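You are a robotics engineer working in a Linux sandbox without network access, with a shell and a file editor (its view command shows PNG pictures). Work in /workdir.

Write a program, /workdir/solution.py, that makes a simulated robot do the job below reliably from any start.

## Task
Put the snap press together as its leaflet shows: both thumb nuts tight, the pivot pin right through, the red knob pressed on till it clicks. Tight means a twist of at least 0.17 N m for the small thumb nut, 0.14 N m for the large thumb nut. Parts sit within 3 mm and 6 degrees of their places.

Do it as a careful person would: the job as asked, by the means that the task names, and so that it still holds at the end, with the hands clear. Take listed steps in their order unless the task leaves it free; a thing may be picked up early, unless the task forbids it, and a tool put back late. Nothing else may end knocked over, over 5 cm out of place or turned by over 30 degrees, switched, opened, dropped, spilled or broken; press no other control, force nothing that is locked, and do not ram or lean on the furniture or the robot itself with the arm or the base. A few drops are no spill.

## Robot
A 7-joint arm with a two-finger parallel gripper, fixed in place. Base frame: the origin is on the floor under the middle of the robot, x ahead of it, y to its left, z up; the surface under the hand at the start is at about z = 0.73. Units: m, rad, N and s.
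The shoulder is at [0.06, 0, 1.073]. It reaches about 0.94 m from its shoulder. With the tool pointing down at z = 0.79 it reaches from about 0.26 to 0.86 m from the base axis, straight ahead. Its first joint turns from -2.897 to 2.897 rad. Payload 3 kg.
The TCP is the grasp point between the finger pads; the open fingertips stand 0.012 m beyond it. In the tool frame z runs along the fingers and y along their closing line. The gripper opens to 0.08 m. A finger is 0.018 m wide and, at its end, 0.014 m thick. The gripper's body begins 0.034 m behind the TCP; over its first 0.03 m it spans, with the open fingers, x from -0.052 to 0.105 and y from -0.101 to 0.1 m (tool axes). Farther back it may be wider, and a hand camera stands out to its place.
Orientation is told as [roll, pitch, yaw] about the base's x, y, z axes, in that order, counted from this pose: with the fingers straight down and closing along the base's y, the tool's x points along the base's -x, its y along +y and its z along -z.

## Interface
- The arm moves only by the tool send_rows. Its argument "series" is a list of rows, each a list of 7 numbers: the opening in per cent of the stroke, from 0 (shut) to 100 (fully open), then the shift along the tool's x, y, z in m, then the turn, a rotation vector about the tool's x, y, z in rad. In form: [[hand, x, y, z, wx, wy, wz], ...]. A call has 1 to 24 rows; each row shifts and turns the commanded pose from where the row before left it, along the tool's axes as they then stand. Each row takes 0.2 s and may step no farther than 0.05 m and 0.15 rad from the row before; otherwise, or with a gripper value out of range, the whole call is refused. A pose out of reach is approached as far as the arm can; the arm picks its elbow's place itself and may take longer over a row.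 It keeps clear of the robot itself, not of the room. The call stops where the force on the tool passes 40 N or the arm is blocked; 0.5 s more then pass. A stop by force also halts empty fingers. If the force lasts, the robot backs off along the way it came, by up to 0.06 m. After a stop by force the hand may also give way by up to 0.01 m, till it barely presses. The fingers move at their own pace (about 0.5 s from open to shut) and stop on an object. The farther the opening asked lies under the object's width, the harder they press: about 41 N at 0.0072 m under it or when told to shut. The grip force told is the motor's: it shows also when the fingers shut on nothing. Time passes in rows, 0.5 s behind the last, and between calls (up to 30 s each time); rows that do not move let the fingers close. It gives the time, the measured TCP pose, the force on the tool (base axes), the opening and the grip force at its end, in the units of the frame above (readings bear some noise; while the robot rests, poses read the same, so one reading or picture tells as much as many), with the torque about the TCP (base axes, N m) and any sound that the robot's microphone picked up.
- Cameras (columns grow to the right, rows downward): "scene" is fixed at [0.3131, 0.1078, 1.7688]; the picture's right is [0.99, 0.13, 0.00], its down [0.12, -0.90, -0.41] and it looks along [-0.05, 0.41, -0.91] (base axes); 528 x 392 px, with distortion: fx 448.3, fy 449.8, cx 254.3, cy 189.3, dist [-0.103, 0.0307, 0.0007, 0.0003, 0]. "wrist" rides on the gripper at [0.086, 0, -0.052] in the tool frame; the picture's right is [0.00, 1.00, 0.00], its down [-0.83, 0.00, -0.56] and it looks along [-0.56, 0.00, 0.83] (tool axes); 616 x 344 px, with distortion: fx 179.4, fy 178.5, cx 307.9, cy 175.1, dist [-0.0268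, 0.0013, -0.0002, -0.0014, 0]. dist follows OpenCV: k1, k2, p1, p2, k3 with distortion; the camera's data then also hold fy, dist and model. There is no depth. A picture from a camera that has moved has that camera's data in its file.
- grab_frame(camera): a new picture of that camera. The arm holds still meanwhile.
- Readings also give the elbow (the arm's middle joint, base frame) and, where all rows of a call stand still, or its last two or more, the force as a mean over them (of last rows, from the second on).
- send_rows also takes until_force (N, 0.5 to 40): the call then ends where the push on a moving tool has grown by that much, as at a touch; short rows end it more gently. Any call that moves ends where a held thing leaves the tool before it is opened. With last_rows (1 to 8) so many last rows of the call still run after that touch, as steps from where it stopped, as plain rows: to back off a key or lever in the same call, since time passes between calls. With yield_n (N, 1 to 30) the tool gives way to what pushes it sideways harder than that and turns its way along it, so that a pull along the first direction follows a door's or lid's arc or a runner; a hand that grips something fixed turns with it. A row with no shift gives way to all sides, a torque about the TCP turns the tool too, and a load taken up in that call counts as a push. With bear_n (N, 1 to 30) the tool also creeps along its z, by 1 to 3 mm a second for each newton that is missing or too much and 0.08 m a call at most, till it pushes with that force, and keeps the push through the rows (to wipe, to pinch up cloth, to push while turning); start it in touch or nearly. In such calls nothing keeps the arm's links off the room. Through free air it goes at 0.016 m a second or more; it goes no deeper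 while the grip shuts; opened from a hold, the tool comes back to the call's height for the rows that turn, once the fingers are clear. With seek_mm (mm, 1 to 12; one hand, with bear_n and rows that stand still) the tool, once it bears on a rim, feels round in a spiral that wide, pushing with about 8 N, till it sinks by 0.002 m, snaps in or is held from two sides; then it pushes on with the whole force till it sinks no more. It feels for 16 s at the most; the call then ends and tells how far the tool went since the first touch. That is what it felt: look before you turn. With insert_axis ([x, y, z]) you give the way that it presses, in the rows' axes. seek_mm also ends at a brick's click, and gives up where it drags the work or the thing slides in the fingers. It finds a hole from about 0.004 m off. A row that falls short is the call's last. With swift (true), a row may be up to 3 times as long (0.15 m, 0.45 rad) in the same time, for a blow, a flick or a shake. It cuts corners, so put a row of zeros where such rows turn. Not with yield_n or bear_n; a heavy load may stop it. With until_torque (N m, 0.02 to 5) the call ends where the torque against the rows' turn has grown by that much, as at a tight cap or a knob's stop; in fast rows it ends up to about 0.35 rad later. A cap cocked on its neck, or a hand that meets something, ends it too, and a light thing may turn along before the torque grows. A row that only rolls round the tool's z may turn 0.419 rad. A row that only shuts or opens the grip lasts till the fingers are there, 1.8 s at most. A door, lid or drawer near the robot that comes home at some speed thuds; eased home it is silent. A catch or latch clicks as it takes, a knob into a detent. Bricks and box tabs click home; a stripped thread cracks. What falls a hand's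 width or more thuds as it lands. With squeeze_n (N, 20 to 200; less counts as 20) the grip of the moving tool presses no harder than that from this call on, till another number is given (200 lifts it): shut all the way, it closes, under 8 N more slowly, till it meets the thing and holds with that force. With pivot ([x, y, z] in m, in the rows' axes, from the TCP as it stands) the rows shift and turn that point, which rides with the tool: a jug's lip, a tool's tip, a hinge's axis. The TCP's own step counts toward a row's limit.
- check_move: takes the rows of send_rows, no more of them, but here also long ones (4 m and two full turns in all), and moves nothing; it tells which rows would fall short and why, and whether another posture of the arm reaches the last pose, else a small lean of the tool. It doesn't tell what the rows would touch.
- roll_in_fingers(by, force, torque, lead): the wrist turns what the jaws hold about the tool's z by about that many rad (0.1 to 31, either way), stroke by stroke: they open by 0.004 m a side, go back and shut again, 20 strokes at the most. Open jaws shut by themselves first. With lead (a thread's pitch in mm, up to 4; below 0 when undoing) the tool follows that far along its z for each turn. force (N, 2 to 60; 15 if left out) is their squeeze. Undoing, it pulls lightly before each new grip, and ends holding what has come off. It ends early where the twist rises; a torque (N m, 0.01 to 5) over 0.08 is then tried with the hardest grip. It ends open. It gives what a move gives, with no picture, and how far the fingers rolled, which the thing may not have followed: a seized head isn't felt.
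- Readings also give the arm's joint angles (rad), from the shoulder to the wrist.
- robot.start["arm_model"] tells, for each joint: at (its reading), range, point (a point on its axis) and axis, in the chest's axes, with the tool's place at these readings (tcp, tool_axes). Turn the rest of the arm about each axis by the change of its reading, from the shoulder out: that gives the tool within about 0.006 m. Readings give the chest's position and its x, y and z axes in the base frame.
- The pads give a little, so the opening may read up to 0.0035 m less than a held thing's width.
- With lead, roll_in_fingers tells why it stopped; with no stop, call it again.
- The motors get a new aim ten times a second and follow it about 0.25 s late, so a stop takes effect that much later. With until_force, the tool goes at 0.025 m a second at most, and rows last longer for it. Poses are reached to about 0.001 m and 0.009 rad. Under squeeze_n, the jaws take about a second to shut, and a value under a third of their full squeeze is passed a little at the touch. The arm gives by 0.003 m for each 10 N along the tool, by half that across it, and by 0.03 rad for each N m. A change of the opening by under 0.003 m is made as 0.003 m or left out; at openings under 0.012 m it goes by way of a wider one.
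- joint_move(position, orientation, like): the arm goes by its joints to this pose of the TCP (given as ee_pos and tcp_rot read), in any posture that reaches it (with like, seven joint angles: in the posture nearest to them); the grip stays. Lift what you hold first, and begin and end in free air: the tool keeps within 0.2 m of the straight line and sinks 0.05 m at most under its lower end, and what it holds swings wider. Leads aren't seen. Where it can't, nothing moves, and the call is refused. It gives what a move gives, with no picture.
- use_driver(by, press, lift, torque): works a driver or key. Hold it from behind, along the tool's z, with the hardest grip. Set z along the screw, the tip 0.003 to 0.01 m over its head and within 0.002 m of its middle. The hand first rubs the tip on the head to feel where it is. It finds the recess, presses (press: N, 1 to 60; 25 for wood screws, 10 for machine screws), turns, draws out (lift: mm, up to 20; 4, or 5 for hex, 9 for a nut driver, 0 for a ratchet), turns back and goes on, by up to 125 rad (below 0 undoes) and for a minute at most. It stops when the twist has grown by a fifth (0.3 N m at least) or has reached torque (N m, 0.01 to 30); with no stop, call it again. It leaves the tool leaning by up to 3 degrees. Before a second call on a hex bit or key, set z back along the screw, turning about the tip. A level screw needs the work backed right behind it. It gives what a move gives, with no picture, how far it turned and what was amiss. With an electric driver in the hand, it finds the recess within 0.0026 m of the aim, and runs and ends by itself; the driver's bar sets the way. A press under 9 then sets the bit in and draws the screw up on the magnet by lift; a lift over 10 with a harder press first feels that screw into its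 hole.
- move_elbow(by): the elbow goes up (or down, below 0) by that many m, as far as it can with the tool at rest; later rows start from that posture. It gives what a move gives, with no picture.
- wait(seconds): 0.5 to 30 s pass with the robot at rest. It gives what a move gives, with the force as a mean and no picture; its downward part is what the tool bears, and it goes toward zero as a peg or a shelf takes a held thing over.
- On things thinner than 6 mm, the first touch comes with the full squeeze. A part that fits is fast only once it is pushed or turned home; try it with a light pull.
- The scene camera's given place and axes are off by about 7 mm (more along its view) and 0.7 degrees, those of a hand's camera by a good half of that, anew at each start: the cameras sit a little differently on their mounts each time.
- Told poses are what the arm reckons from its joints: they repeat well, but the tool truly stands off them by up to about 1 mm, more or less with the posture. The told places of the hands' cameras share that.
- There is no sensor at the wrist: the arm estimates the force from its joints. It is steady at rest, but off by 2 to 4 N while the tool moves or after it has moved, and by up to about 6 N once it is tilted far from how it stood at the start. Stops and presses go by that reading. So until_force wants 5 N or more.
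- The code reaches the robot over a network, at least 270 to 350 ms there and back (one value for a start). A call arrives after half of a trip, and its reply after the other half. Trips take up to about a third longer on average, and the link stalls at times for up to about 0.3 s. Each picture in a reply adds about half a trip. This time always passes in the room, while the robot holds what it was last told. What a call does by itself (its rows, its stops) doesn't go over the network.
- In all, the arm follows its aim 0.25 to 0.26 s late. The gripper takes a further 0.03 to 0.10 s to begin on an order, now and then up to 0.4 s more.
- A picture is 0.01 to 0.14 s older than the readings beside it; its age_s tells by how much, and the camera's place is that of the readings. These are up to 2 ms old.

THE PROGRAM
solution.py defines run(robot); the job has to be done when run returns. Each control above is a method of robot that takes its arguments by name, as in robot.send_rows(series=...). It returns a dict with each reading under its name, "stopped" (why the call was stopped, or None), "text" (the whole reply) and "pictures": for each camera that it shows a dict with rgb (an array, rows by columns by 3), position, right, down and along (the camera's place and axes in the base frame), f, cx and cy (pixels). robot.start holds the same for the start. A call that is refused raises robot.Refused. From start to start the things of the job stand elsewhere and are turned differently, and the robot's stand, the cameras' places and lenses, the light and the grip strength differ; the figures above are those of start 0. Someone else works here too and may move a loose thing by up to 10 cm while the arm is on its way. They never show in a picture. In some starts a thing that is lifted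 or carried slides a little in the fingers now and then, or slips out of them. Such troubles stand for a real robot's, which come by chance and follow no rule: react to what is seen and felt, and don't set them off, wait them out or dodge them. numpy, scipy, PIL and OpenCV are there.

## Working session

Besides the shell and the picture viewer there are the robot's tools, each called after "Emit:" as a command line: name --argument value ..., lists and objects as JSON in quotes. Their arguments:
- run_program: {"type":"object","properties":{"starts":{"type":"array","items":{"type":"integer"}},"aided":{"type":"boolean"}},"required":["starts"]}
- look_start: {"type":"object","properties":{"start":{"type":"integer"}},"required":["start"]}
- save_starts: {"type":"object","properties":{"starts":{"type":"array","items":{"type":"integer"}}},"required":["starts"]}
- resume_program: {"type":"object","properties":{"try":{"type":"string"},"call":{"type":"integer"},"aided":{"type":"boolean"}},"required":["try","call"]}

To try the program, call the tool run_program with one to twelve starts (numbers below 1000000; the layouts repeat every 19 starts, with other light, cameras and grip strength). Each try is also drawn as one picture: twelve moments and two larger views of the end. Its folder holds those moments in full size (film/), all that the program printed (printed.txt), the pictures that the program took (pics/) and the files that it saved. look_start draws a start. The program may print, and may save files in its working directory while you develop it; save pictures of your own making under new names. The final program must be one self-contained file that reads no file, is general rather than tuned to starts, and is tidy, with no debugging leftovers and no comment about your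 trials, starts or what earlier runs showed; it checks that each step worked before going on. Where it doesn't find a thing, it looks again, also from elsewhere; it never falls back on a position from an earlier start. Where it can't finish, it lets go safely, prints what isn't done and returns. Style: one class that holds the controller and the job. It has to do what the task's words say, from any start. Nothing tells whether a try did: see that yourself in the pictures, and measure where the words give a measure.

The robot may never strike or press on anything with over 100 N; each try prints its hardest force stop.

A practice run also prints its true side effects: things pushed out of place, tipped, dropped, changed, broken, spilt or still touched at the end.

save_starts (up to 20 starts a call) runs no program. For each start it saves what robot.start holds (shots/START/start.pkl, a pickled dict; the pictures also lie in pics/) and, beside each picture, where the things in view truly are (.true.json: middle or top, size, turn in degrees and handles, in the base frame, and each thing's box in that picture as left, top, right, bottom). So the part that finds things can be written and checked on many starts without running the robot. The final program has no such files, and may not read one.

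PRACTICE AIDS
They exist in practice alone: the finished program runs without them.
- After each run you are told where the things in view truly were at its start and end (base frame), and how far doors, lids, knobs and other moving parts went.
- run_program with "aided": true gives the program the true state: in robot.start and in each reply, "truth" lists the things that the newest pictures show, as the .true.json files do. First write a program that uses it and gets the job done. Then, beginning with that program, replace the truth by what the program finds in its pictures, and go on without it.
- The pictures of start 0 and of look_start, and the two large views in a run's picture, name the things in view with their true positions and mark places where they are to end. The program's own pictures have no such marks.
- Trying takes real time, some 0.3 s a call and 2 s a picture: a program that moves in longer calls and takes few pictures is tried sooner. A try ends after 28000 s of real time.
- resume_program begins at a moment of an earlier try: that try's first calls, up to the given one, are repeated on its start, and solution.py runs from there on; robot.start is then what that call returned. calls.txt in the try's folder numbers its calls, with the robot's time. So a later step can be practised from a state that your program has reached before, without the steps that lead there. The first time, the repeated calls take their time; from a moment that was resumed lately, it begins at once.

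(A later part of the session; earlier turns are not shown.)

```bash
cd /workdir && for f in mk.py tail.py x1.py x4.py lg.py tl.py dev.py; do echo "### $f"; cat $f; done; ls; ls runs
```

```text
### mk.py
import sys,glob
# mk.py experiment.py [state.pkl]   |   mk.py final
s=''.join(open(f).read() for f in sorted(glob.glob('/workdir/src/*.py')))
if sys.argv[1]!='final':
    s+=open('/workdir/tail.py').read()+'BLOB = %r\n'%(open(sys.argv[2],'rb').read() if len(sys.argv)>2 else None)+open(sys.argv[1]).read()
open('/workdir/solution.py','w').write(s);compile(s,'s','exec')
### tail.py


# ================================================================ development only
import os, pickle, time, functools
np.set_printoptions(precision=2, suppress=True, linewidth=170)
LOG = open('log.txt', 'w'); TILES = []; ME = [None]; NCALL = [0]
ALL = {p.name: p for p in (BASE, LEAFLET, STAND, *LEAFLET_ORDER)}
def log(*a): print(*a, file=LOG, flush=True)
def fmt(M): return f'{(M[:3,3]*1000).round(2)}{np.degrees(turn_of(M)).round(1)}'
def inp(M):
    me = ME[0]
    return fmt(invert(me.place_of(BASE)) @ M) if me and 'base' in me.things else fmt(M)
def tile(view, items, text, size=300):
    px = np.vstack([project(view, apply(F, S.edges[:, :3])) for S, F in items[:1]])
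    if not len(px): return
    lo = np.maximum(px.min(0) - 14, 0).astype(int); hi = np.minimum(px.max(0) + 14, view.image.shape[1::-1]).astype(int)
    im = np.clip(view.image[lo[1]:hi[1], lo[0]:hi[0], ::-1] * 1.3, 0, 255).astype(np.uint8)
    if im.size == 0: return
    k = size / max(im.shape[:2]); im = cv2.resize(im, None, fx=k, fy=k, interpolation=cv2.INTER_CUBIC)
    for p in outline(view, *items[0], items[1:])[1]:
        q = (p - lo + .5) * k - .5; cv2.circle(im, (int(q[0] * 8), int(q[1] * 8)), 5, (255, 0, 255), -1, cv2.LINE_AA, 3)
    out = np.zeros((size, size, 3), np.uint8); out[:min(size, im.shape[0]), :min(size, im.shape[1])] = im[:size, :size]
    cv2.putText(out, text, (2, 12), 0, 0.42, (0, 255, 255), 1); os.makedirs('tiles', exist_ok=True)
    TILES.append(0); cv2.imwrite(f'tile_{NCALL[0]:04d}_{len(TILES):03d}.jpg', out)
_fit_pose, _search, _colour_fit, _fit_edges = fit_pose, search, colour_fit, fit_edges; QUIET = [0]
def fit_pose(views, part, frame, spreads, known=(), *a, **k):
    F, s = _fit_pose(views, part, frame, spreads, known, *a, **k)
    if not QUIET[0]:
        T = ME[0].tool[:3, :3]; d = (apply(F, part.middle) - apply(frame, part.middle)) @ T * 1000
        r = np.degrees(turn_of(F @ invert(frame)) @ T)
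        log(f'    fit {part.name} s={s:.2f} d(tool)={d} r={r.round(1)} -> {inp(F)}')
        tile(views[-1], [(part, F), *known], f'{NCALL[0]} {part.name} {s:.2f}')
    return F, s
_refit = refit
def refit(view, part, frame, spreads, shifts, known, axes):
    QUIET[0] += 1; t = time.process_time()
    s0 = _fit_pose([view], part, frame, spreads, known, (2, 1.5, 1.5), axes)[1]
    F, s = _refit(view, part, frame, spreads, shifts, known, axes); QUIET[0] -= 1
    d = (apply(F, part.middle) - apply(frame, part.middle)) @ axes * 1000; r = np.degrees(turn_of(F @ invert(frame)) @ axes)
    log(f'    refit {part.name} s={s:.2f}' + (f' MOVED from {s0:.2f}' if s != s0 else '') + f' d={d} r={r.round(1)} -> {inp(F)} {time.process_time()-t:.1f}s')
    tile(view, [(part, F), *known], f'{NCALL[0]} {part.name} {s:.2f}')
    return F, s
def fit_edges(views, part, place, spreads, *a, **k):
    v, s = _fit_edges(views, part, place, spreads, *a, **k)
    if len(spreads) == 3: log(f'    register {s:.2f}', (-v @ ME[0].place_of(BASE)[:3, :3] * 1000).round(1))
    if len(spreads) > 6: log(f'    bundle {s:.2f}', (v * 1000).round(1))
    return v, s
def colour_fit(*a):
    c = _colour_fit(*a)
    if not QUIET[0]: log(f'    colour {c:.2f}')
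    return c
def search(views, part, known, areas):
    QUIET[0] += 1; t = time.process_time(); m, F = _search(views, part, known, areas); QUIET[0] -= 1
    log(f'    search {part.name} {m:.2f} {inp(F) if F is not None else None} {time.process_time()-t:.1f}s'); return m, F
class Spy:
    def __init__(s, robot): s.robot = robot; s.start = robot.start; s.Refused = robot.Refused
    def __getattr__(s, name):
        def call(**k):
            NCALL[0] += 1
            try: r = getattr(s.robot, name)(**k)
            except Exception as e: log('  REFUSED', name, str(e)[:300]); raise
            if name == 'grab_frame':
                p = r['pictures'][k['camera']]
                pickle.dump((state(ME[0], True), {a: b for a, b in p.items() if a != 'rgb'}, r.get('truth')), open(f'look_{NCALL[0]:04d}.pkl', 'wb'))
                return r
            o = {a: b for a, b in k.items() if a != 'series'}
            if 'ee_pos' in r and name != 'wait':
                T = pose(r['ee_pos'], Rotation.from_euler('xyz', r['tcp_rot']).as_matrix() @ FINGERS_DOWN)
                me = ME[0]; P = invert(me.place_of(BASE)) if me and 'base' in me.things else np.eye(4)
                odd = [l for l in r['text'].split('\n') if l.split(':')[0] not in ('mean force',"joints allow a turn about the tool's z of",'time_s','ee_pos','tcp_rot','contact_force','torque','width','finger_force','joint angles','elbow','chest position','chest axes')]
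                log(f"  #{NCALL[0]} t{r['time_s']:.0f} {name if name != 'send_rows' else len(k['series'])} {o or ''} p={apply(P, T[:3,3])*1000} F={(P[:3,:3] @ r['contact_force']).round(1)} Tz={r['torque'][2]:.2f} w={r['width']*1000:.1f}/{r['finger_force']:.0f} {(r['stopped'] or '').split('; the commanded pose now')[0].replace('the force on the tool changed by as much as was asked','TOUCH')} {' '.join(l for l in odd if l != r['stopped'] and l != 'stopped: %s' % r['stopped'])[:400]}")
            return r
        return call
def state(me, small=False):
    d = {k: v for k, v in vars(me).items() if k != 'robot' and not (small and k == 'clutter')}
    d['things'] = {n: f for n, (p, f) in me.things.items()}; d['held'] = me.held and me.held.name
    return d
def save(me, label):
    pickle.dump((NCALL[0], state(me)), open(f'state_{NCALL[0]:04d}.pkl', 'wb')); log(f'== {label} state {NCALL[0]}')
def restore(me, blob):
    NCALL[0], d = pickle.loads(blob); vars(me).update(d)
    me.things = {n: (ALL[n], f) for n, f in d['things'].items()}; me.held = d['held'] and ALL[d['held']]
def wrap(name):
    f = getattr(PressBuilder, name)
    @functools.wraps(f)
    def g(me, *a, **k):
        t = time.process_time(); label = name + ' ' + ' '.join(getattr(x, 'name', '') for x in a)
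        if name in SAVED: save(me, label)
        try: r = f(me, *a, **k)
        except RuntimeError as e: log(' !!', label, e); raise
        if hasattr(r, 'hold'):
            l = np.degrees(length(tool_angles(r.goal @ r.hold)[0])); h = np.degrees(tool_angles(invert(me.place_of(BASE)) @ r.goal @ r.hold)[1]) - 90
            log(f' {label}: cost {r.cost:.2f} w{r.width*1000:.0f} hold {r.hold[:3,3]*1000} goal {inp(r.goal)} lean {l:.0f} heading {h:.0f} ({time.process_time()-t:.1f}s)')
        return r
    setattr(PressBuilder, name, g)
SAVED = 'tighten', 'fit', 'find', 'press_on'
for _n in SAVED + ('plan', 'parking', 'park'):
    if hasattr(PressBuilder, _n): wrap(_n)
def begin(robot):
    me = ME[0] = PressBuilder.__new__(PressBuilder)
    if BLOB: me.robot = Spy(robot); restore(me, BLOB); ('ee_pos' in robot.start) and me.take_in(robot.start); vars(me).setdefault('command', me.tool)
    else: me.__init__(Spy(robot))
    return me
### x1.py
def run(robot):
    me = begin(robot)
    if not BLOB:
        me.survey()
        for part in me.loose(): me.make_room(part)
    for part in LEAFLET_ORDER:
        if part.name in me.fitted: continue
        me.fit(part)
        if part.name in THREADS: me.tighten(part)
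    save(me, 'end')
### x4.py
def run(robot):
    me = begin(robot)
    me.survey()
    for part in me.loose(): me.make_room(part)
    for part in (HEAD, LARGE_NUT, SPRING, RAM, LEVER, PIN):
        me.fit(part)
        if part.name in THREADS: me.tighten(part)
    P = me.place_of(BASE); h = turn_of(P)[2] + np.pi / 2
    for x, y, z, turn, lean in ((0.06, -0.06, 0.22, 0, 0.4), (-0.04, -0.06, 0.22, 0, 0.4), (0.06, 0, 0.22, 1.57, 0), (0.06, 0, 0.22, -1.3, 0), (0.06, 0, 0.22, 2.9, 0)):
        me.look_from(tool_pose(apply(P, (x, y, z)), h + turn, -lean * P[:3, 0])); log('VIEW', NCALL[0])
    me.fit(KNOB)
    save(me, 'end')
### lg.py
import sys,re
# lg.py run from to [regex]
d=sys.argv[1];a,b=int(sys.argv[2]),int(sys.argv[3]);pat=sys.argv[4] if len(sys.argv)>4 else '.'
n=0
for l in open(f'/workdir/runs/{d}/log.txt'):
    m=re.match(r'  #(\d+)',l)
    if m: n=int(m.group(1))
    if a<=n<=b and re.search(pat,l):
        l=re.sub(r'\s+',' ',l.strip()).replace('[ ','[').replace(' ]',']').replace("'",'').replace('. ',' ').replace('.]',']').replace('roll_in_fingers','ROLL').replace('until_force','uf')
        l=re.sub(r'(\d\.\d\d)\d+',r'\1',l)
        print(l[:330])
### tl.py
import sys,glob,cv2,numpy as np
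from show import grid
# tl.py run_dir from to [cols]
d=sys.argv[1];a,b=int(sys.argv[2]),int(sys.argv[3])
fs=[f for f in sorted(glob.glob(d+'/tile_*.jpg')) if a<=int(f.split('_')[-2])<=b]
cv2.imwrite('/workdir/v/a.png',grid([cv2.imread(f) for f in fs],int(sys.argv[4]) if len(sys.argv)>4 else 5));print(len(fs))
### dev.py
import os
os.environ['OMP_NUM_THREADS']=os.environ['OPENBLAS_NUM_THREADS']='1'
import sys,glob,json,pickle,time
for f in sorted(glob.glob('/workdir/src/*.py')): exec(compile(open(f).read(),f,'exec'))
from show import grid,lab,crop
from geo import camjson
np.set_printoptions(precision=2,suppress=True,linewidth=170)
NAMES={'holder':'die holder','die':'lower die','guide':'hem guide','small':'small thumb nut','head':'press head','large':'large thumb nut','spring':'return spring','ram':'press ram','lever':'press lever','pin':'pivot pin','knob':'palm knob'}
def truth(s): return {t['name']:t for t in json.load(open(f'/workdir/shots/{s%19}/pics/000_scene.true.json'))['things']}
def draw(view,items,scale=3,box=None,pad=25,gain=1.0,size=None):
    if box is None:
        px=np.vstack([project(view,apply(F,np.vstack(S.corners))) for S,F in items[:1]])
        box=(*np.maximum(px.min(0)-pad,0).astype(int),*np.minimum(px.max(0)+pad,view.image.shape[1::-1]).astype(int))
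    im=np.clip(view.image[box[1]:box[3],box[0]:box[2],::-1]*gain,0,255).astype(np.uint8)
    if im.size==0: return np.zeros((10,10,3),np.uint8)
    if size: scale=size/max(im.shape[:2])
    im=cv2.resize(im,None,fx=scale,fy=scale,interpolation=cv2.INTER_CUBIC)
    for S,F in items:
        for p in outline(view,S,F,[it for it in items if it[1] is not F])[1]:
            q=(p-box[:2]+.5)*scale-.5
            cv2.circle(im,(int(q[0]*8),int(q[1]*8)),6,(255,0,255),-1,cv2.LINE_AA,3)
    return im

PARTS=dict(head=HEAD,guide=GUIDE,large=LARGE_NUT,knob=KNOB,lever=LEVER,holder=HOLDER,pin=PIN,small=SMALL_NUT,die=DIE,ram=RAM,spring=SPRING)
def load_survey(s,run='008'):
    T,out=pickle.load(open(f'/workdir/runs/{run}_start{s}/survey.pkl','rb'))
    views=[make_view(p) for p,_,_ in out];M=invert(out[0][1])@views[0].camera
    for v,(p,tool,w) in zip(views,out): v.blockers=hand_shapes(tool,w);v.tool=tool
    def place(x): return T@pose(x[:3],x[3:6]),[v.tool@M@pose(x[6:9],x[9:]) for v in views]
    x,sup=fit_edges(views,BASE,place,[.02,.02,.01,.003,.003,.1]+[.004]*3+[.01]*3,reaches=(14,10,8,6,4,3,2,1.5,1.5))
    return place(x)[0],views
ALL={p.name:p for p in (BASE,LEAFLET,STAND,*LEAFLET_ORDER)}
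def fmt(M): return f'{(M[:3,3]*1000).round(2)}{np.degrees(turn_of(M)).round(1)}'
def state(run,n):
    st=pickle.load(open(f'/workdir/runs/{run}/state_{n:04d}.pkl','rb'))[1];st['things']={k:(ALL[k],f) for k,f in st['things'].items()};return SimpleNamespace(**st)
def look(run,n):
    """the state and the view at the grab_frame call n"""
    st,j,tr=pickle.load(open(f'/workdir/runs/{run}/look_{n:04d}.pkl','rb'));st['things']={k:(ALL[k],f) for k,f in st['things'].items()}
    st['held']=st['held'] and ALL[st['held']];me=PressBuilder.__new__(PressBuilder);vars(me).update(st);me.truth=tr;me.clutter=np.zeros((0,3))
    for f in glob.glob(f'/workdir/runs/{run}/pics/*.json'):
        if 'true' in f: continue
        q=json.load(open(f))
        if np.allclose(q['position'],j['position'],atol=1e-6) and q.get('age_s')==j.get('age_s'): break
    else: raise KeyError(n)
    j['rgb']=cv2.imread(f[:-4]+'png')[...,::-1].copy();v=make_view(j);v.file=f[:-4]+'png'
    if 'wrist' in f: v.tool=me.tool;v.camera=me.tool@me.mount;v.blockers=hand_shapes(me.tool,me.width)
    return me,v
__pycache__
b.pkl
b2.pkl
bases.pkl
d2.py
d3.py
d4.py
d5.py
d6.py
d7.py
d8.py
dev.py
dims.py
eng.py
ex.py
fit0.pkl
fit13.pkl
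fit17.pkl
fit3.pkl
fit4.pkl
fit9.pkl
geo.py
lg.py
mk.py
mont.py
near9.pkl
o1.txt
o2.txt
pics
rect.py
runs
shots
show.py
solution.py
src
src_old
stage1.py
stage2.py
start0
t1.py
t2.py
t3.py
t4.py
t5.py
t6.py
t7.py
t8.py
tail.py
tl.py
top.py
tri.py
v
x1.py
x2.py
x3.py
x4.py
002_start1
003_start9
004_start9
005_start9
006_start9
007_start0
007_start1
007_start2
007_start3
007_start4
007_start5
007_start6
007_start7
007_start8
007_start9
008_start0
008_start13
008_start17
008_start3
008_start4
008_start9
009_start1
009_start12
010_start1
011_start12
012_start12
012_start5
013_start5
014_start5
015_start0
015_start1
015_start12
015_start5
016_start1
016_start12
016_start9
```

View /workdir/start0/pics/000_scene.png

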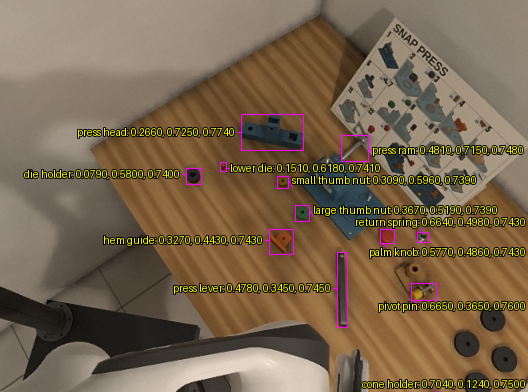

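```bash
cd /workdir && ls runs/016_start9 | grep -v "tile_\|look_" ; ls runs/016_start9/film; python3 lg.py 016_start9 130 400 | head -150
```

```text
calls.txt
film
film.png
log.txt
pics
printed.txt
solution.py
state_0031.pkl
state_0053.pkl
state_0076.pkl
state_0159.pkl
state_0181.pkl
state_0208.pkl
state_0229.pkl
state_0273.pkl
state_0292.pkl
state_0311.pkl
tiles
00_0s.png
01_17s.png
02_51s.png
03_89s.png
04_113s.png
05_145s.png
06_213s.png
07_278s.png
08_354s.png
09_441s.png
10_614s.png
11_688s.png
#130 t356 3 p=[-115.3 -0.17 128.57] F=[-0.4 -0.3 -0.6] Tz=0.11 w=43.9/0
#131 t358 3 p=[-115 -0.27 128.57] F=[-0.3 0.1 -0.7] Tz=0.12 w=43.9/0
#132 t359 3 p=[-115 -0.17 128.37] F=[-1 0.6 -0.9] Tz=0.13 w=32.3/33
#133 t362 8 {until_torque: 0.38} p=[-115 -0.17 128.37] F=[0.4 0 -0.8] Tz=0.06 w=32.3/33
#134 t363 3 p=[-115 -0.17 128.37] F=[-0.1 -0.1 -1] Tz=0.05 w=43.6/0
#135 t364 3 p=[-114.6 0.13 128.87] F=[0 -0 -1.3] Tz=-0.05 w=43.6/0
#136 t366 3 p=[-114.6 0.23 128.97] F=[-0.3 0.4 -1.1] Tz=-0.04 w=33.0/34
#137 t369 8 {until_torque: 0.38} p=[-114.5 0.03 128.87] F=[-0.2 0.7 0.9] Tz=0.15 w=33.0/33 stopped in row 8: the torque grew by the amount asked; the commanded pose is now the measured one
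#138 t371 3 p=[-114.5 0.03 128.87] F=[-0.3 0.5 0.8] Tz=0.28 w=43.9/0
#139 t372 2 p=[-115 -0.07 128.67] F=[-0.3 -0.8 -0.9] Tz=0.13 w=43.9/0
#140 t374 3 p=[-114.71 -0.36 163.17] F=[0.1 -0.6 -0.5] Tz=0.12 w=43.9/0
register 0.80 [-0.1 0.1 -0]
refit large thumb nut s=0.79 d=[-0.02 0.08 0.03] r=[0 0 -0] -> [-114.74 0.09 107.88][-0 -0 -120.1] 0.3s
colour 0.99
#143 t378 9 p=[-114.71 -0.16 146.07] F=[0 -0.4 0.6] Tz=0.13 w=43.9/0
#144 t380 4 {uf: 7} p=[-114.91 0.13 134.17] F=[0.7 -0.7 0.6] Tz=0.14 w=43.9/0
#145 t387 24 p=[-114.21 0.03 134.07] F=[-0.9 -0.5 0.6] Tz=0.13 w=32.7/18
#146 t394 24 p=[-114.41 0.43 134.37] F=[-0.5 -0.3 0.3] Tz=0.00 w=43.6/0
#147 t396 2 p=[-114.61 0.33 134.17] F=[-0.3 -0.3 0.1] Tz=0.02 w=43.6/0
#148 t398 10 p=[-114.21 -0.06 141.47] F=[-0.4 -0.6 -0.3] Tz=0.22 w=43.6/0
#149 t400 4 {uf: 7} p=[-115 0.63 129.07] F=[-0.6 -0.7 0.2] Tz=0.25 w=43.6/0
#150 t402 3 p=[-114.8 0.13 128.97] F=[-0.5 0.4 -1.2] Tz=0.30 w=32.7/33
#151 t403 8 {until_torque: 0.38} p=[-114.9 0.13 128.97] F=[0.1 -0.2 0.1] Tz=0.11 w=32.7/33 stopped in row 2: the torque grew by the amount asked; the commanded pose is now the measured one
#152 t404 3 p=[-114.9 0.13 128.97] F=[0.4 -0.3 0.1] Tz=0.19 w=43.6/0
#153 t405 1 p=[-114.8 0.13 128.97] F=[0.1 -0.2 0.6] Tz=0.15 w=43.6/0
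#154 t407 3 p=[-114.9 0.13 129.07] F=[-0.1 -0.1 0.6] Tz=0.16 w=32.7/33
#155 t408 8 {until_torque: 0.38} p=[-114.7 0.03 129.17] F=[-2.1 0.5 0.7] Tz=0.07 w=32.7/33 stopped in row 2: the torque grew by the amount asked; the commanded pose is now the measured one
#156 t410 3 p=[-114.7 0.03 129.17] F=[-1.8 0.6 0.8] Tz=0.14 w=43.6/0
#157 t412 3 p=[-115.21 -0.36 163.37] F=[-0.7 0.3 -0.4] Tz=0.21 w=43.6/0
register 0.78 [-0.1 -0.2 -0.6]
refit large thumb nut s=0.84 d=[-0.18 -0.24 -0.12] r=[0 0 -0] -> [-114.94 0.39 107.73][-0 -0 -120.1] 0.3s
colour 0.99
== fit return spring state 159
plan return spring: cost 1.44 w19 hold [-0.85 1.47 25.5] goal [0.18 -0.18 107.78][-0 -0 -150.1] lean 10 heading 60 (0.7s)
#160 t418 14 p=[-45.28 -129.61 65.1] F=[0.2 -1.2 0] Tz=0.26 w=28.7/0
fit return spring s=0.80 d(tool)=[-0.26 0.23 0.03] r=[-0 0 0] -> [-44.2 -128.9 -0.47][-0 -0 90]
colour 0.95
#163 t421 2 p=[-45.38 -129.31 50.6] F=[-0.6 -0.1 -1.1] Tz=0.22 w=28.7/0
#164 t424 7 {uf: 7} p=[-45.27 -129.42 25.3] F=[-0.5 -0.9 -0.8] Tz=0.13 w=28.7/0
fit return spring s=0.68 d(tool)=[-0.15 -0.03 0.02] r=[-0 0 0] -> [-44.06 -128.85 -0.47][-0 -0 90]
colour 0.84
#167 t427 3 p=[-45.27 -129.62 25.3] F=[-0.5 -1 -0.9] Tz=0.12 w=18.8/33
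#168 t428 3 p=[-45.28 -129.91 54.8] F=[-0.1 -0.3 -1.1] Tz=0.10 w=18.8/33
#169 t434 24 p=[1.99 -0.27 158.5] F=[-0.9 -0.9 -0.2] Tz=-0.03 w=18.8/33
#170 t436 3 p=[1.89 -0.37 158.3] F=[-0.6 -0.9 -0.3] Tz=-0.02 w=18.8/33
refit return spring s=0.53 MOVED from 0.44 d=[-2.31 -0.49 1.36] r=[-0 -0.9 0] -> [-1.44 2.1 131.49][-0.9 0.7 -150.4] 0.5s
register 0.85 [-0.5 -0.2 -0.5]
fit press head s=0.75 d(tool)=[0.32 -0.21 -0.53] r=[0 -0 -0.2] -> [0.62 0.02 80.25][0.1 0 0]
#173 t439 2 p=[3 -2.47 140.9] F=[0.1 -0.6 -0.3] Tz=0.15 w=18.8/33
refit return spring s=0.61 d=[-0.02 -0.02 0.19] r=[-0 0 0] -> [-0 -0.24 113.95][0 -0 -150.1] 0.4s
register 0.85 [-0.5 -0.1 -0.5]
fit press head s=0.74 d(tool)=[-0.07 -0.01 -0.04] r=[0 -0.1 -0.3] -> [0.11 0.19 79.82][0.1 0 0.1]
#176 t443 1 p=[3.3 -2.27 137.5] F=[-0.9 -1.3 -0.7] Tz=0.13 w=18.8/33
#177 t444 3 {uf: 8} p=[3.1 -2.47 132.9] F=[-0.1 -2.4 5] Tz=0.23 w=18.8/33
#178 t446 3 p=[3.1 -2.57 133] F=[-0.3 -0.4 1] Tz=0.19 w=28.7/0
#179 t447 3 p=[3.09 -2.57 166.2] F=[-0.5 -1.2 -0.5] Tz=-0.06 w=28.7/0
register 0.86 [-0.3 -0 -0.4]
refit return spring s=0.67 MOVED from 0.50 d=[0.39 3.73 0.33] r=[-0 -0.5 0] -> [1.63 -3.64 108.12][-0.7 -0.2 -149.6] 0.3s
colour 0.96
== fit press ram state 181
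plan press ram: cost 0.42 w22 hold [0 0 87] goal [0.15 -0.2 61.78][0 0 104.9] lean 0 heading 60 (1.6s)
#182 t454 10 p=[16.19 -117.06 126.51] F=[1 0.3 1.1] Tz=0.14 w=31.7/0
fit press ram s=0.76 d(tool)=[-0.05 0.13 0.09] r=[0 -0 0] -> [15.95 -117.09 -0.46][0 -0 90]
colour 0.93
#185 t457 2 p=[15.9 -116.96 111.71] F=[0.6 0.2 1] Tz=0.09 w=31.7/0
#186 t460 7 {uf: 7} p=[16 -116.86 86.31] F=[-0.3 0.1 -0] Tz=0.10 w=31.7/0
fit press ram s=0.81 d(tool)=[-0.18 0.08 0.08] r=[-0 -0 0] -> [15.77 -117.02 -0.54][0 -0 90]
colour 0.98
#189 t463 3 p=[16 -116.96 86.31] F=[-0.5 -0.1 0.7] Tz=0.09 w=21.1/33
#190 t464 3 p=[15.4 -117.36 116.31] F=[1.5 -0.1 -1.9] Tz=-0.01 w=21.1/33
#191 t468 13 p=[-0.13 -0.56 245.4] F=[-0.4 -1.4 -1.4] Tz=-0.05 w=21.1/33
refit press ram s=0.79 d=[-0.08 0.18 -0.1] r=[0 -0 -0] -> [-0.41 -0.31 158.65][0.2 -0.1 104.6] 0.6s
register 0.87 [-0.2 0.1 -0.1]
fit press head s=0.74 d(tool)=[0.1 -0 -0.01] r=[0 -0 -0.2] -> [0.26 -0.04 79.82][0 0 0]
#194 t472 2 p=[0.57 0.44 226.7] F=[-1 -0.3 -1.2] Tz=0.10 w=21.1/33
refit press ram s=0.78 d=[-0 -0.03 -0.03] r=[0 -0 0] -> [0.11 0.62 139.87][0.2 -0.2 104.6] 0.5s
register 0.83 [-0.1 0.1 -0.1]
fit press head s=0.77 d(tool)=[-0.19 0.13 -0.02] r=[0 -0 -0.2] -> [-0.05 -0 79.83][0 0 0]
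#197 t475 1 p=[0.57 0.34 223.1] F=[-0.4 -0.4 -1.6] Tz=0.14 w=21.1/32
#198 t477 24 {uf: 8} p=[0.27 0.94 220] F=[-0.5 0.8 0.8] Tz=0.05 w=21.1/33 stopped in row 6: TOUCH
refit press ram s=0.80 d=[0.01 -0 -0.01] r=[0 -0 -0] -> [-0.31 0.28 133.38][0.2 -0.2 105.2] 0.5s
register 0.86 [-0.2 -0.1 -0.2]
fit press head s=0.77 d(tool)=[0.15 -0.15 -0.01] r=[0 -0 -0.1] -> [0.38 0.01 79.81][0 0 -0]
#201 t486 3 {bear_n: 12, seek_mm: 3, insert_axis: [0.00, 0.00, 0.99]} p=[0.79 -0.17 147.1] F=[-0.9 -0.1 1.2] Tz=0.24 w=21.1/33 stopped in row 3: it sank and bears again, or is held from two sides; the commanded pose is now the measured one the tool went since the first touch: [-0.00, -0.00, -0.07]
refit press ram s=0.74 d=[-0.07 -0.21 -0.31] r=[-0 0.1 0] -> [0.82 -0.97 60.69][-0.6 0.5 105.1] 0.5s
register 0.86 [-0.6 -0.2 -0.4]
fit press head s=0.69 d(tool)=[0.33 -0.41 0.14] r=[-0 -0 0.1] -> [0.62 -0.08 79.6][-0 0.1 -0.2]
#204 t489 2 {uf: 10} p=[0.79 0.03 147.1] F=[-0.8 -2 6.4] Tz=0.25 w=21.1/32
#205 t492 3 p=[0.79 0.03 147.1] F=[-0.8 -0 0.7] Tz=0.26 w=31.0/0
#206 t493 3 p=[1.18 -0.17 178.7] F=[0.7 -0.3 -0.1] Tz=0.11 w=31.0/0
register 0.87 [-0.5 -0.2 -0.3]
refit press ram s=0.73 d=[-0.77 -1.53 -0.32] r=[0 -0 0] -> [1.81 -0.54 61.46][0.1 0.1 105.1] 0.4s
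colour 0.94
== fit press lever state 208
plan press lever: cost 2.30 w14 hold [36 0 17] goal [-59.8 -0.01 146.82][-0 1.8 -0.1] lean 2 heading -90 (0.1s)
#209 t500 17 p=[102.66 -51.99 56.53] F=[0.8 0.5 0.1] Tz=0.16 w=24.1/0
fit press lever s=0.91 d(tool)=[-0.74 0.02 -0.03] r=[-0 0 -0.1] -> [103.19 -87.66 -0.47][-0 -0 91.8]
colour 0.68
#212 t503 2 p=[102.36 -51.79 42.03] F=[0.3 -0.2 0.7] Tz=0.11 w=24.1/0
#213 t505 7 {uf: 7} p=[102.47 -51.49 16.23] F=[-0.4 -1.2 -0.9] Tz=0.14 w=24.1/0
fit press lever s=0.93 d(tool)=[0.03 0.05 -0.13] r=[-0 0 0] -> [103.1 -87.7 -0.32][-0 -0 91.8]
colour 0.68
#216 t508 3 p=[102.37 -51.49 16.33] F=[-0.6 -1.2 -1.5] Tz=0.15 w=13.9/33
#217 t510 3 p=[102.16 -51.89 46.53] F=[-0.2 0.3 -4.2] Tz=0.09 w=13.9/33
#218 t515 23 p=[-21.82 0.32 209.5] F=[0.9 -1.4 -3.1] Tz=0.08 w=13.9/33
refit press lever s=0.93 d=[0.07 0.27 -0.04] r=[-0 -0 0] -> [-58.58 0.53 193.88][-0.1 1.7 0] 0.4s
register 0.92 [-0.2 0.1 0.3]
fit press head s=0.72 d(tool)=[-0.2 -0.01 -0.68] r=[-0.1 0.1 -0] -> [0.29 -0.12 80.33][0 0.2 -0.1]
#221 t519 2 p=[-22.22 0.42 190.59] F=[-0.1 0.6 -2.7] Tz=0.36 w=13.9/33
refit press lever s=0.89 d=[0.07 0.01 -0.03] r=[0 -0 -0] -> [-59.07 0.87 175.18][-0.1 1.9 -0.5] 0.5s
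register 0.93 [-0.4 -0.1 0.2]
fit press head s=0.68 d(tool)=[-0.37 0.23 -0.45] r=[0.1 0.2 -0.1] -> [0.4 0.05 80.01][-0.1 0.2 -0.1]
#224 t522 1 p=[-22.22 0.52 187.69] F=[1.1 0.4 -2.6] Tz=0.35 w=13.9/33
#225 t526 15 {uf: 8} p=[-22.01 0.31 162.09] F=[2.5 -2.6 3.7] Tz=0.23 w=13.9/33
#226 t529 3 p=[-22.01 0.31 162.29] F=[-0.1 -0.5 0.4] Tz=0.22 w=23.8/0
#227 t530 3 p=[-23.52 0.41 194.99] F=[0 -1.2 -0.9] Tz=0.02 w=23.8/0
register 0.92 [-0.5 0.1 0.3]
refit press lever s=0.75 d=[0 0.56 0.15] r=[0.2 -0 0] -> [-59.79 0.56 146.95][0.2 1.7 -0.1] 0.5s
colour 0.91
== fit pivot pin state 229
plan pivot pin: cost 2.24 w20 hold [-3 -0 -12.5] goal [-59.84 -18.01 156.82][-69.2 69.4 69.2] lean 0 heading -360 (0.1s)
#230 t537 16 p=[252.99 -91.56 72.17] F=[1.2 -1.1 -0.6] Tz=0.26 w=29.7/0
fit pivot pin s=0.81 d(tool)=[2.11 -0.11 -2.16] r=[-0 1.1 0.5] -> [259.76 -82.98 31.95][-40 84.5 39.2]
colour 0.23
#233 t540 1 p=[252.19 -92.27 59.67] F=[0.8 0 -0.1] Tz=0.36 w=29.7/0
#234 t542 7 {uf: 7} p=[252 -92.57 34.67] F=[-0.7 -0.6 0.6] Tz=0.34 w=29.7/0
fit pivot pin s=0.78 d(tool)=[-0.75 0.12 0.93] r=[-0 -0.5 0.1] -> [260.1 -82.32 30.89][-39.7 84.1 39.3]
colour 0.39
#237 t545 3 p=[251.9 -92.77 34.57] F=[-0.6 -0.6 0.6] Tz=0.35 w=18.5/33
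#238 t547 3 p=[252.09 -92.97 64.07] F=[1 -0.4 -0.7] Tz=0.06 w=18.5/33
#239 t551 15 p=[-60.03 -99.52 160.09] F=[1.4 0 1.1] Tz=0.14 w=18.5/33
refit pivot pin s=0.91 MOVED from 0.73 d=[1.68 0.28 -1.12] r=[0 -0.3 -0] -> [-60.06 -88.01 157.61][-68.7 69.1 69.4] 0.5s
register 0.88 [-0.3 0.8 -0.3]
fit press head s=0.63 d(tool)=[1.45 -0.51 0.15] r=[-0.1 0 -0.3] -> [0.58 -1.36 79.5][-0 0.2 0.1]
#242 t554 2 p=[-58.94 -80.12 158.79] F=[-0.4 -0.7 0.4] Tz=0.11 w=18.5/33
refit pivot pin s=0.86 d=[0.01 -0.01 0.01] r=[0 0 -0] -> [-59.27 -68.74 156.32][-69 69.5 69.4] 0.5s
register 0.87 [-0 0.6 -0.3]
fit press head s=0.62 d(tool)=[0.04 -0.61 -0.13] r=[-0.2 0 0.7] -> [0.61 -1.02 79.69][-0 0.2 -0.9]
#245 t558 1 p=[-60.05 -75.42 159.19] F=[0.7 0.3 0] Tz=0.09 w=18.5/33
#246 t564 24 {uf: 8} p=[-58.88 -32.62 160.09] F=[-0.5 -1.8 1.1] Tz=0.15 w=18.5/33 stopped in row 23: TOUCH
refit pivot pin s=0.81 MOVED from 0.73 d=[-0.88 -0.03 0.29] r=[-0 -0.4 -0] -> [-58.96 -20.25 157.03][-68.3 69.5 69.2] 0.3s
register 0.95 [-0 0.2 -0.4]
fit press head s=0.70 d(tool)=[-0.71 -0.78 -0.48] r=[-0.3 0.1 0.6] -> [0.75 -0.21 79.98][-0.1 0.3 -0.8]
#249 t583 3 {bear_n: 12, seek_mm: 3, insert_axis: [-0.99, 0.01, -0.00]} p=[-60.29 -29.92 163.59] F=[4 -5 -9.9] Tz=-0.07 w=18.5/33 the tool went since the first touch: [0.00, 0.00, 0.00]
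refit pivot pin s=0.77 d=[0.04 0 0.04] r=[-0 -0 0] -> [-60.64 -17.73 160.1][-70.9 70.3 68.4] 0.5s
register 0.93 [0.2 0.3 -0.3]
fit press head s=0.44 d(tool)=[-1.75 0.15 -0.05] r=[0 -0 0.4] -> [0.05 1.15 79.81][0 -0 -0.6]
#252 t587 3 {uf: 10} p=[-59.69 -30.22 162.99] F=[1.8 -3.1 -1.6] Tz=0.05 w=18.5/33 stopped in row 3: TOUCH
#253 t589 3 p=[-60.49 -30.02 163.79] F=[0.2 -0.4 -1.2] Tz=0.11 w=28.7/0
#254 t590 3 p=[-61.5 -29.02 199.39] F=[0.3 0.4 0.2] Tz=-0.03 w=28.7/0
```

View /workdir/runs/016_start9/film.png

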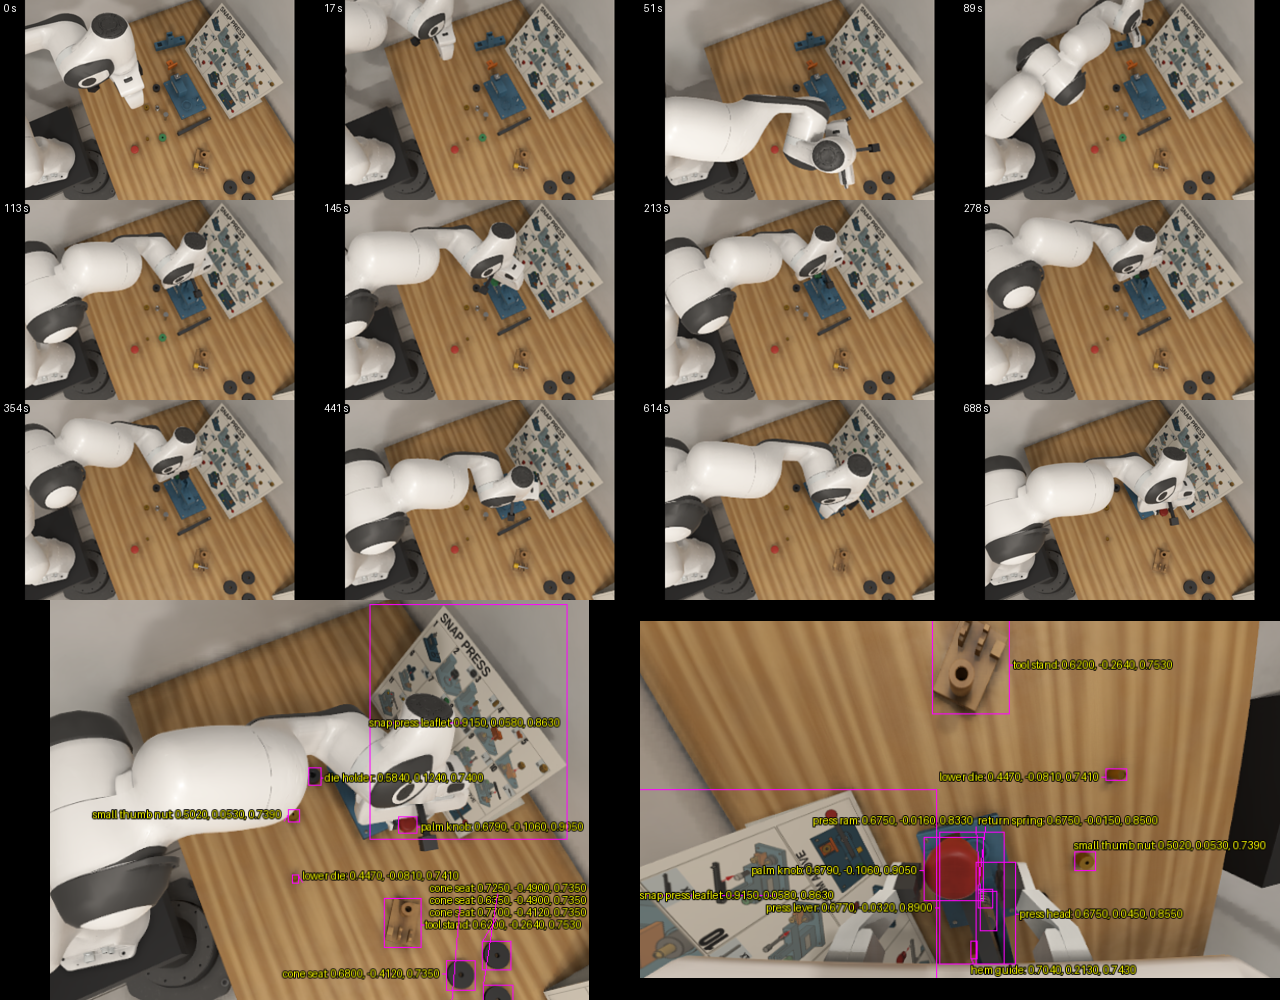

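```bash
cd /workdir && python3 lg.py 016_start9 254 400 | head -70; cat runs/016_start9/printed.txt | tail; ls v | head -50
```

```text
#254 t590 3 p=[-61.5 -29.02 199.39] F=[0.3 0.4 0.2] Tz=-0.03 w=28.7/0
register 0.95 [-0.1 0.6 -0.1]
refit pivot pin s=0.93 MOVED from 0.43 d=[-2.07 -0.73 -6.33] r=[-0 0.6 0] -> [-59.13 -24.34 159.03][-69.8 69.6 68.7] 0.3s
colour 0.97
#257 t595 8 p=[59.82 -59.21 220.12] F=[-1.6 1.4 0.2] Tz=0.06 w=28.7/0
VIEW 259
#260 t599 8 p=[-40.08 -60.6 219.9] F=[-0.4 0.6 -0.7] Tz=0.06 w=28.7/0
VIEW 262
#263 t606 20 p=[59.77 0.89 220.22] F=[-0.3 -1.1 -0.4] Tz=-0.01 w=28.7/0
VIEW 265
#266 t613 24 p=[60.17 0.79 220.72] F=[0.3 -0.4 -0.8] Tz=0.18 w=28.7/0
#267 t614 2 p=[60.27 0.89 220.02] F=[-0.2 -1 -0.9] Tz=0.23 w=28.7/0
VIEW 269
#270 t622 24 p=[59.77 0.99 220.12] F=[-0 0.6 -0.2] Tz=0.07 w=28.7/0
#271 t625 12 p=[60.27 0.79 220.22] F=[-0.5 -0.1 -0.3] Tz=-0.04 w=28.7/0
VIEW 273
== fit palm knob state 273
plan palm knob: cost 0.97 w34 hold [1.16 -0.31 21.66] goal [88.75 0.2 162.46][2.7 -0.3 179.9] lean 18 heading 75 (0.4s)
#274 t633 24 p=[83.18 -250.19 220.84] F=[-1.2 1.4 1] Tz=0.30 w=43.6/0
#275 t636 12 p=[87.26 -295 61.45] F=[-0 1.9 0.7] Tz=0.27 w=43.6/0
fit palm knob s=0.78 d(tool)=[0.17 0.98 0.08] r=[-0 -0 -0] -> [85.87 -296.43 -0.43][-0 -0 90]
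colour 0.88
#278 t640 2 p=[86.56 -294.81 45.65] F=[-0.2 1.2 2.2] Tz=0.06 w=43.6/0
#279 t642 7 {uf: 7} p=[86.37 -294.81 20.75] F=[-0.3 1.1 0.2] Tz=0.35 w=43.6/0
fit palm knob s=0.78 d(tool)=[-0.06 -0.27 0.07] r=[-0 -0 -0] -> [86.15 -296.47 -0.53][-0 -0 90]
colour 0.89
#282 t645 3 p=[86.47 -294.91 20.85] F=[-0.3 1.1 0.3] Tz=0.34 w=32.3/33
#283 t647 3 p=[86.46 -294.9 50.75] F=[0.7 0 -0.9] Tz=-0.07 w=32.3/32
#284 t653 24 p=[89.27 1.01 218.22] F=[0.5 0.7 -0.1] Tz=-0.02 w=32.3/33
#285 t654 2 p=[89.17 0.81 218.32] F=[0.4 0.6 -0.1] Tz=0.00 w=32.3/33
refit palm knob s=0.73 d=[-0.15 0.32 -0.17] r=[-0 -0 -0] -> [89.85 0.1 196.93][2.4 0.1 179.7] 0.4s
register 0.87 [-0.2 0.1 -0]
fit press lever s=0.76 d(tool)=[0.26 0.29 0.19] r=[0.6 -0.6 -0.4] -> [-59.68 -0.43 147.54][0.7 2.3 0.5]
#288 t657 2 p=[88.48 1.21 199.12] F=[0.3 -0.3 0.8] Tz=0.16 w=32.3/33
refit palm knob s=0.74 d=[-0.09 -0.05 0.01] r=[0 0 0] -> [88.94 0.82 177.78][-3.5 1.3 -179.3] 0.4s
register 0.89 [-0.4 0.2 -0.1]
fit press lever s=0.85 d(tool)=[0.17 0.15 0.74] r=[-0.2 -0.3 -0.6] -> [-59.54 -0.45 146.87][-0.1 2.2 0.4]
#291 t661 1 p=[88.48 1.11 196.32] F=[-0.8 1.1 1] Tz=0.15 w=32.3/33
#292 t663 9 {uf: 8} p=[89.08 2.11 182.12] F=[0.7 0.2 5.7] Tz=0.13 w=32.3/32
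== press_on state 292
#293 t665 5 {uf: 20} p=[89.28 2.01 181.32] F=[1.4 0.3 11.5] Tz=0.10 w=32.3/33
#296 t669 5 {uf: 20} p=[89.78 3.01 179.32] F=[2.8 -1.5 17.2] Tz=0.16 w=32.3/33 heard: snap
#299 t672 5 {uf: 20} p=[90.38 3.31 178.72] F=[3 -0.8 21.8] Tz=0.18 w=32.3/33
#302 t676 5 {uf: 20} p=[90.48 3.81 177.32] F=[3.1 -1.3 26.6] Tz=0.26 w=32.3/33
#305 t680 5 {uf: 20} p=[90.68 4.71 176.32] F=[2.2 -1.6 30.3] Tz=0.25 w=32.3/32
#308 t684 3 p=[89.98 5.41 179.82] F=[0.1 -0.7 -0.2] Tz=0.14 w=42.2/0
#309 t686 3 p=[89.58 0.81 194.32] F=[-0.9 0.5 0.2] Tz=0.17 w=42.2/0
register 0.89 [-0.5 0.3 -0.1]
refit palm knob s=0.81 MOVED from 0.20 d=[-2.32 -3.16 -0.15] r=[0 -0.3 -0] -> [90.96 3.38 162.25][-3.2 0.3 -179.3] 0.4s
colour 0.98
== end state 311
a.png
b.png
c.png
h0.png
h13.png
h17.png
h3.png
h4.png
h9.png
l1.png
l2.png
m0.png
m18.png
m9.png
```

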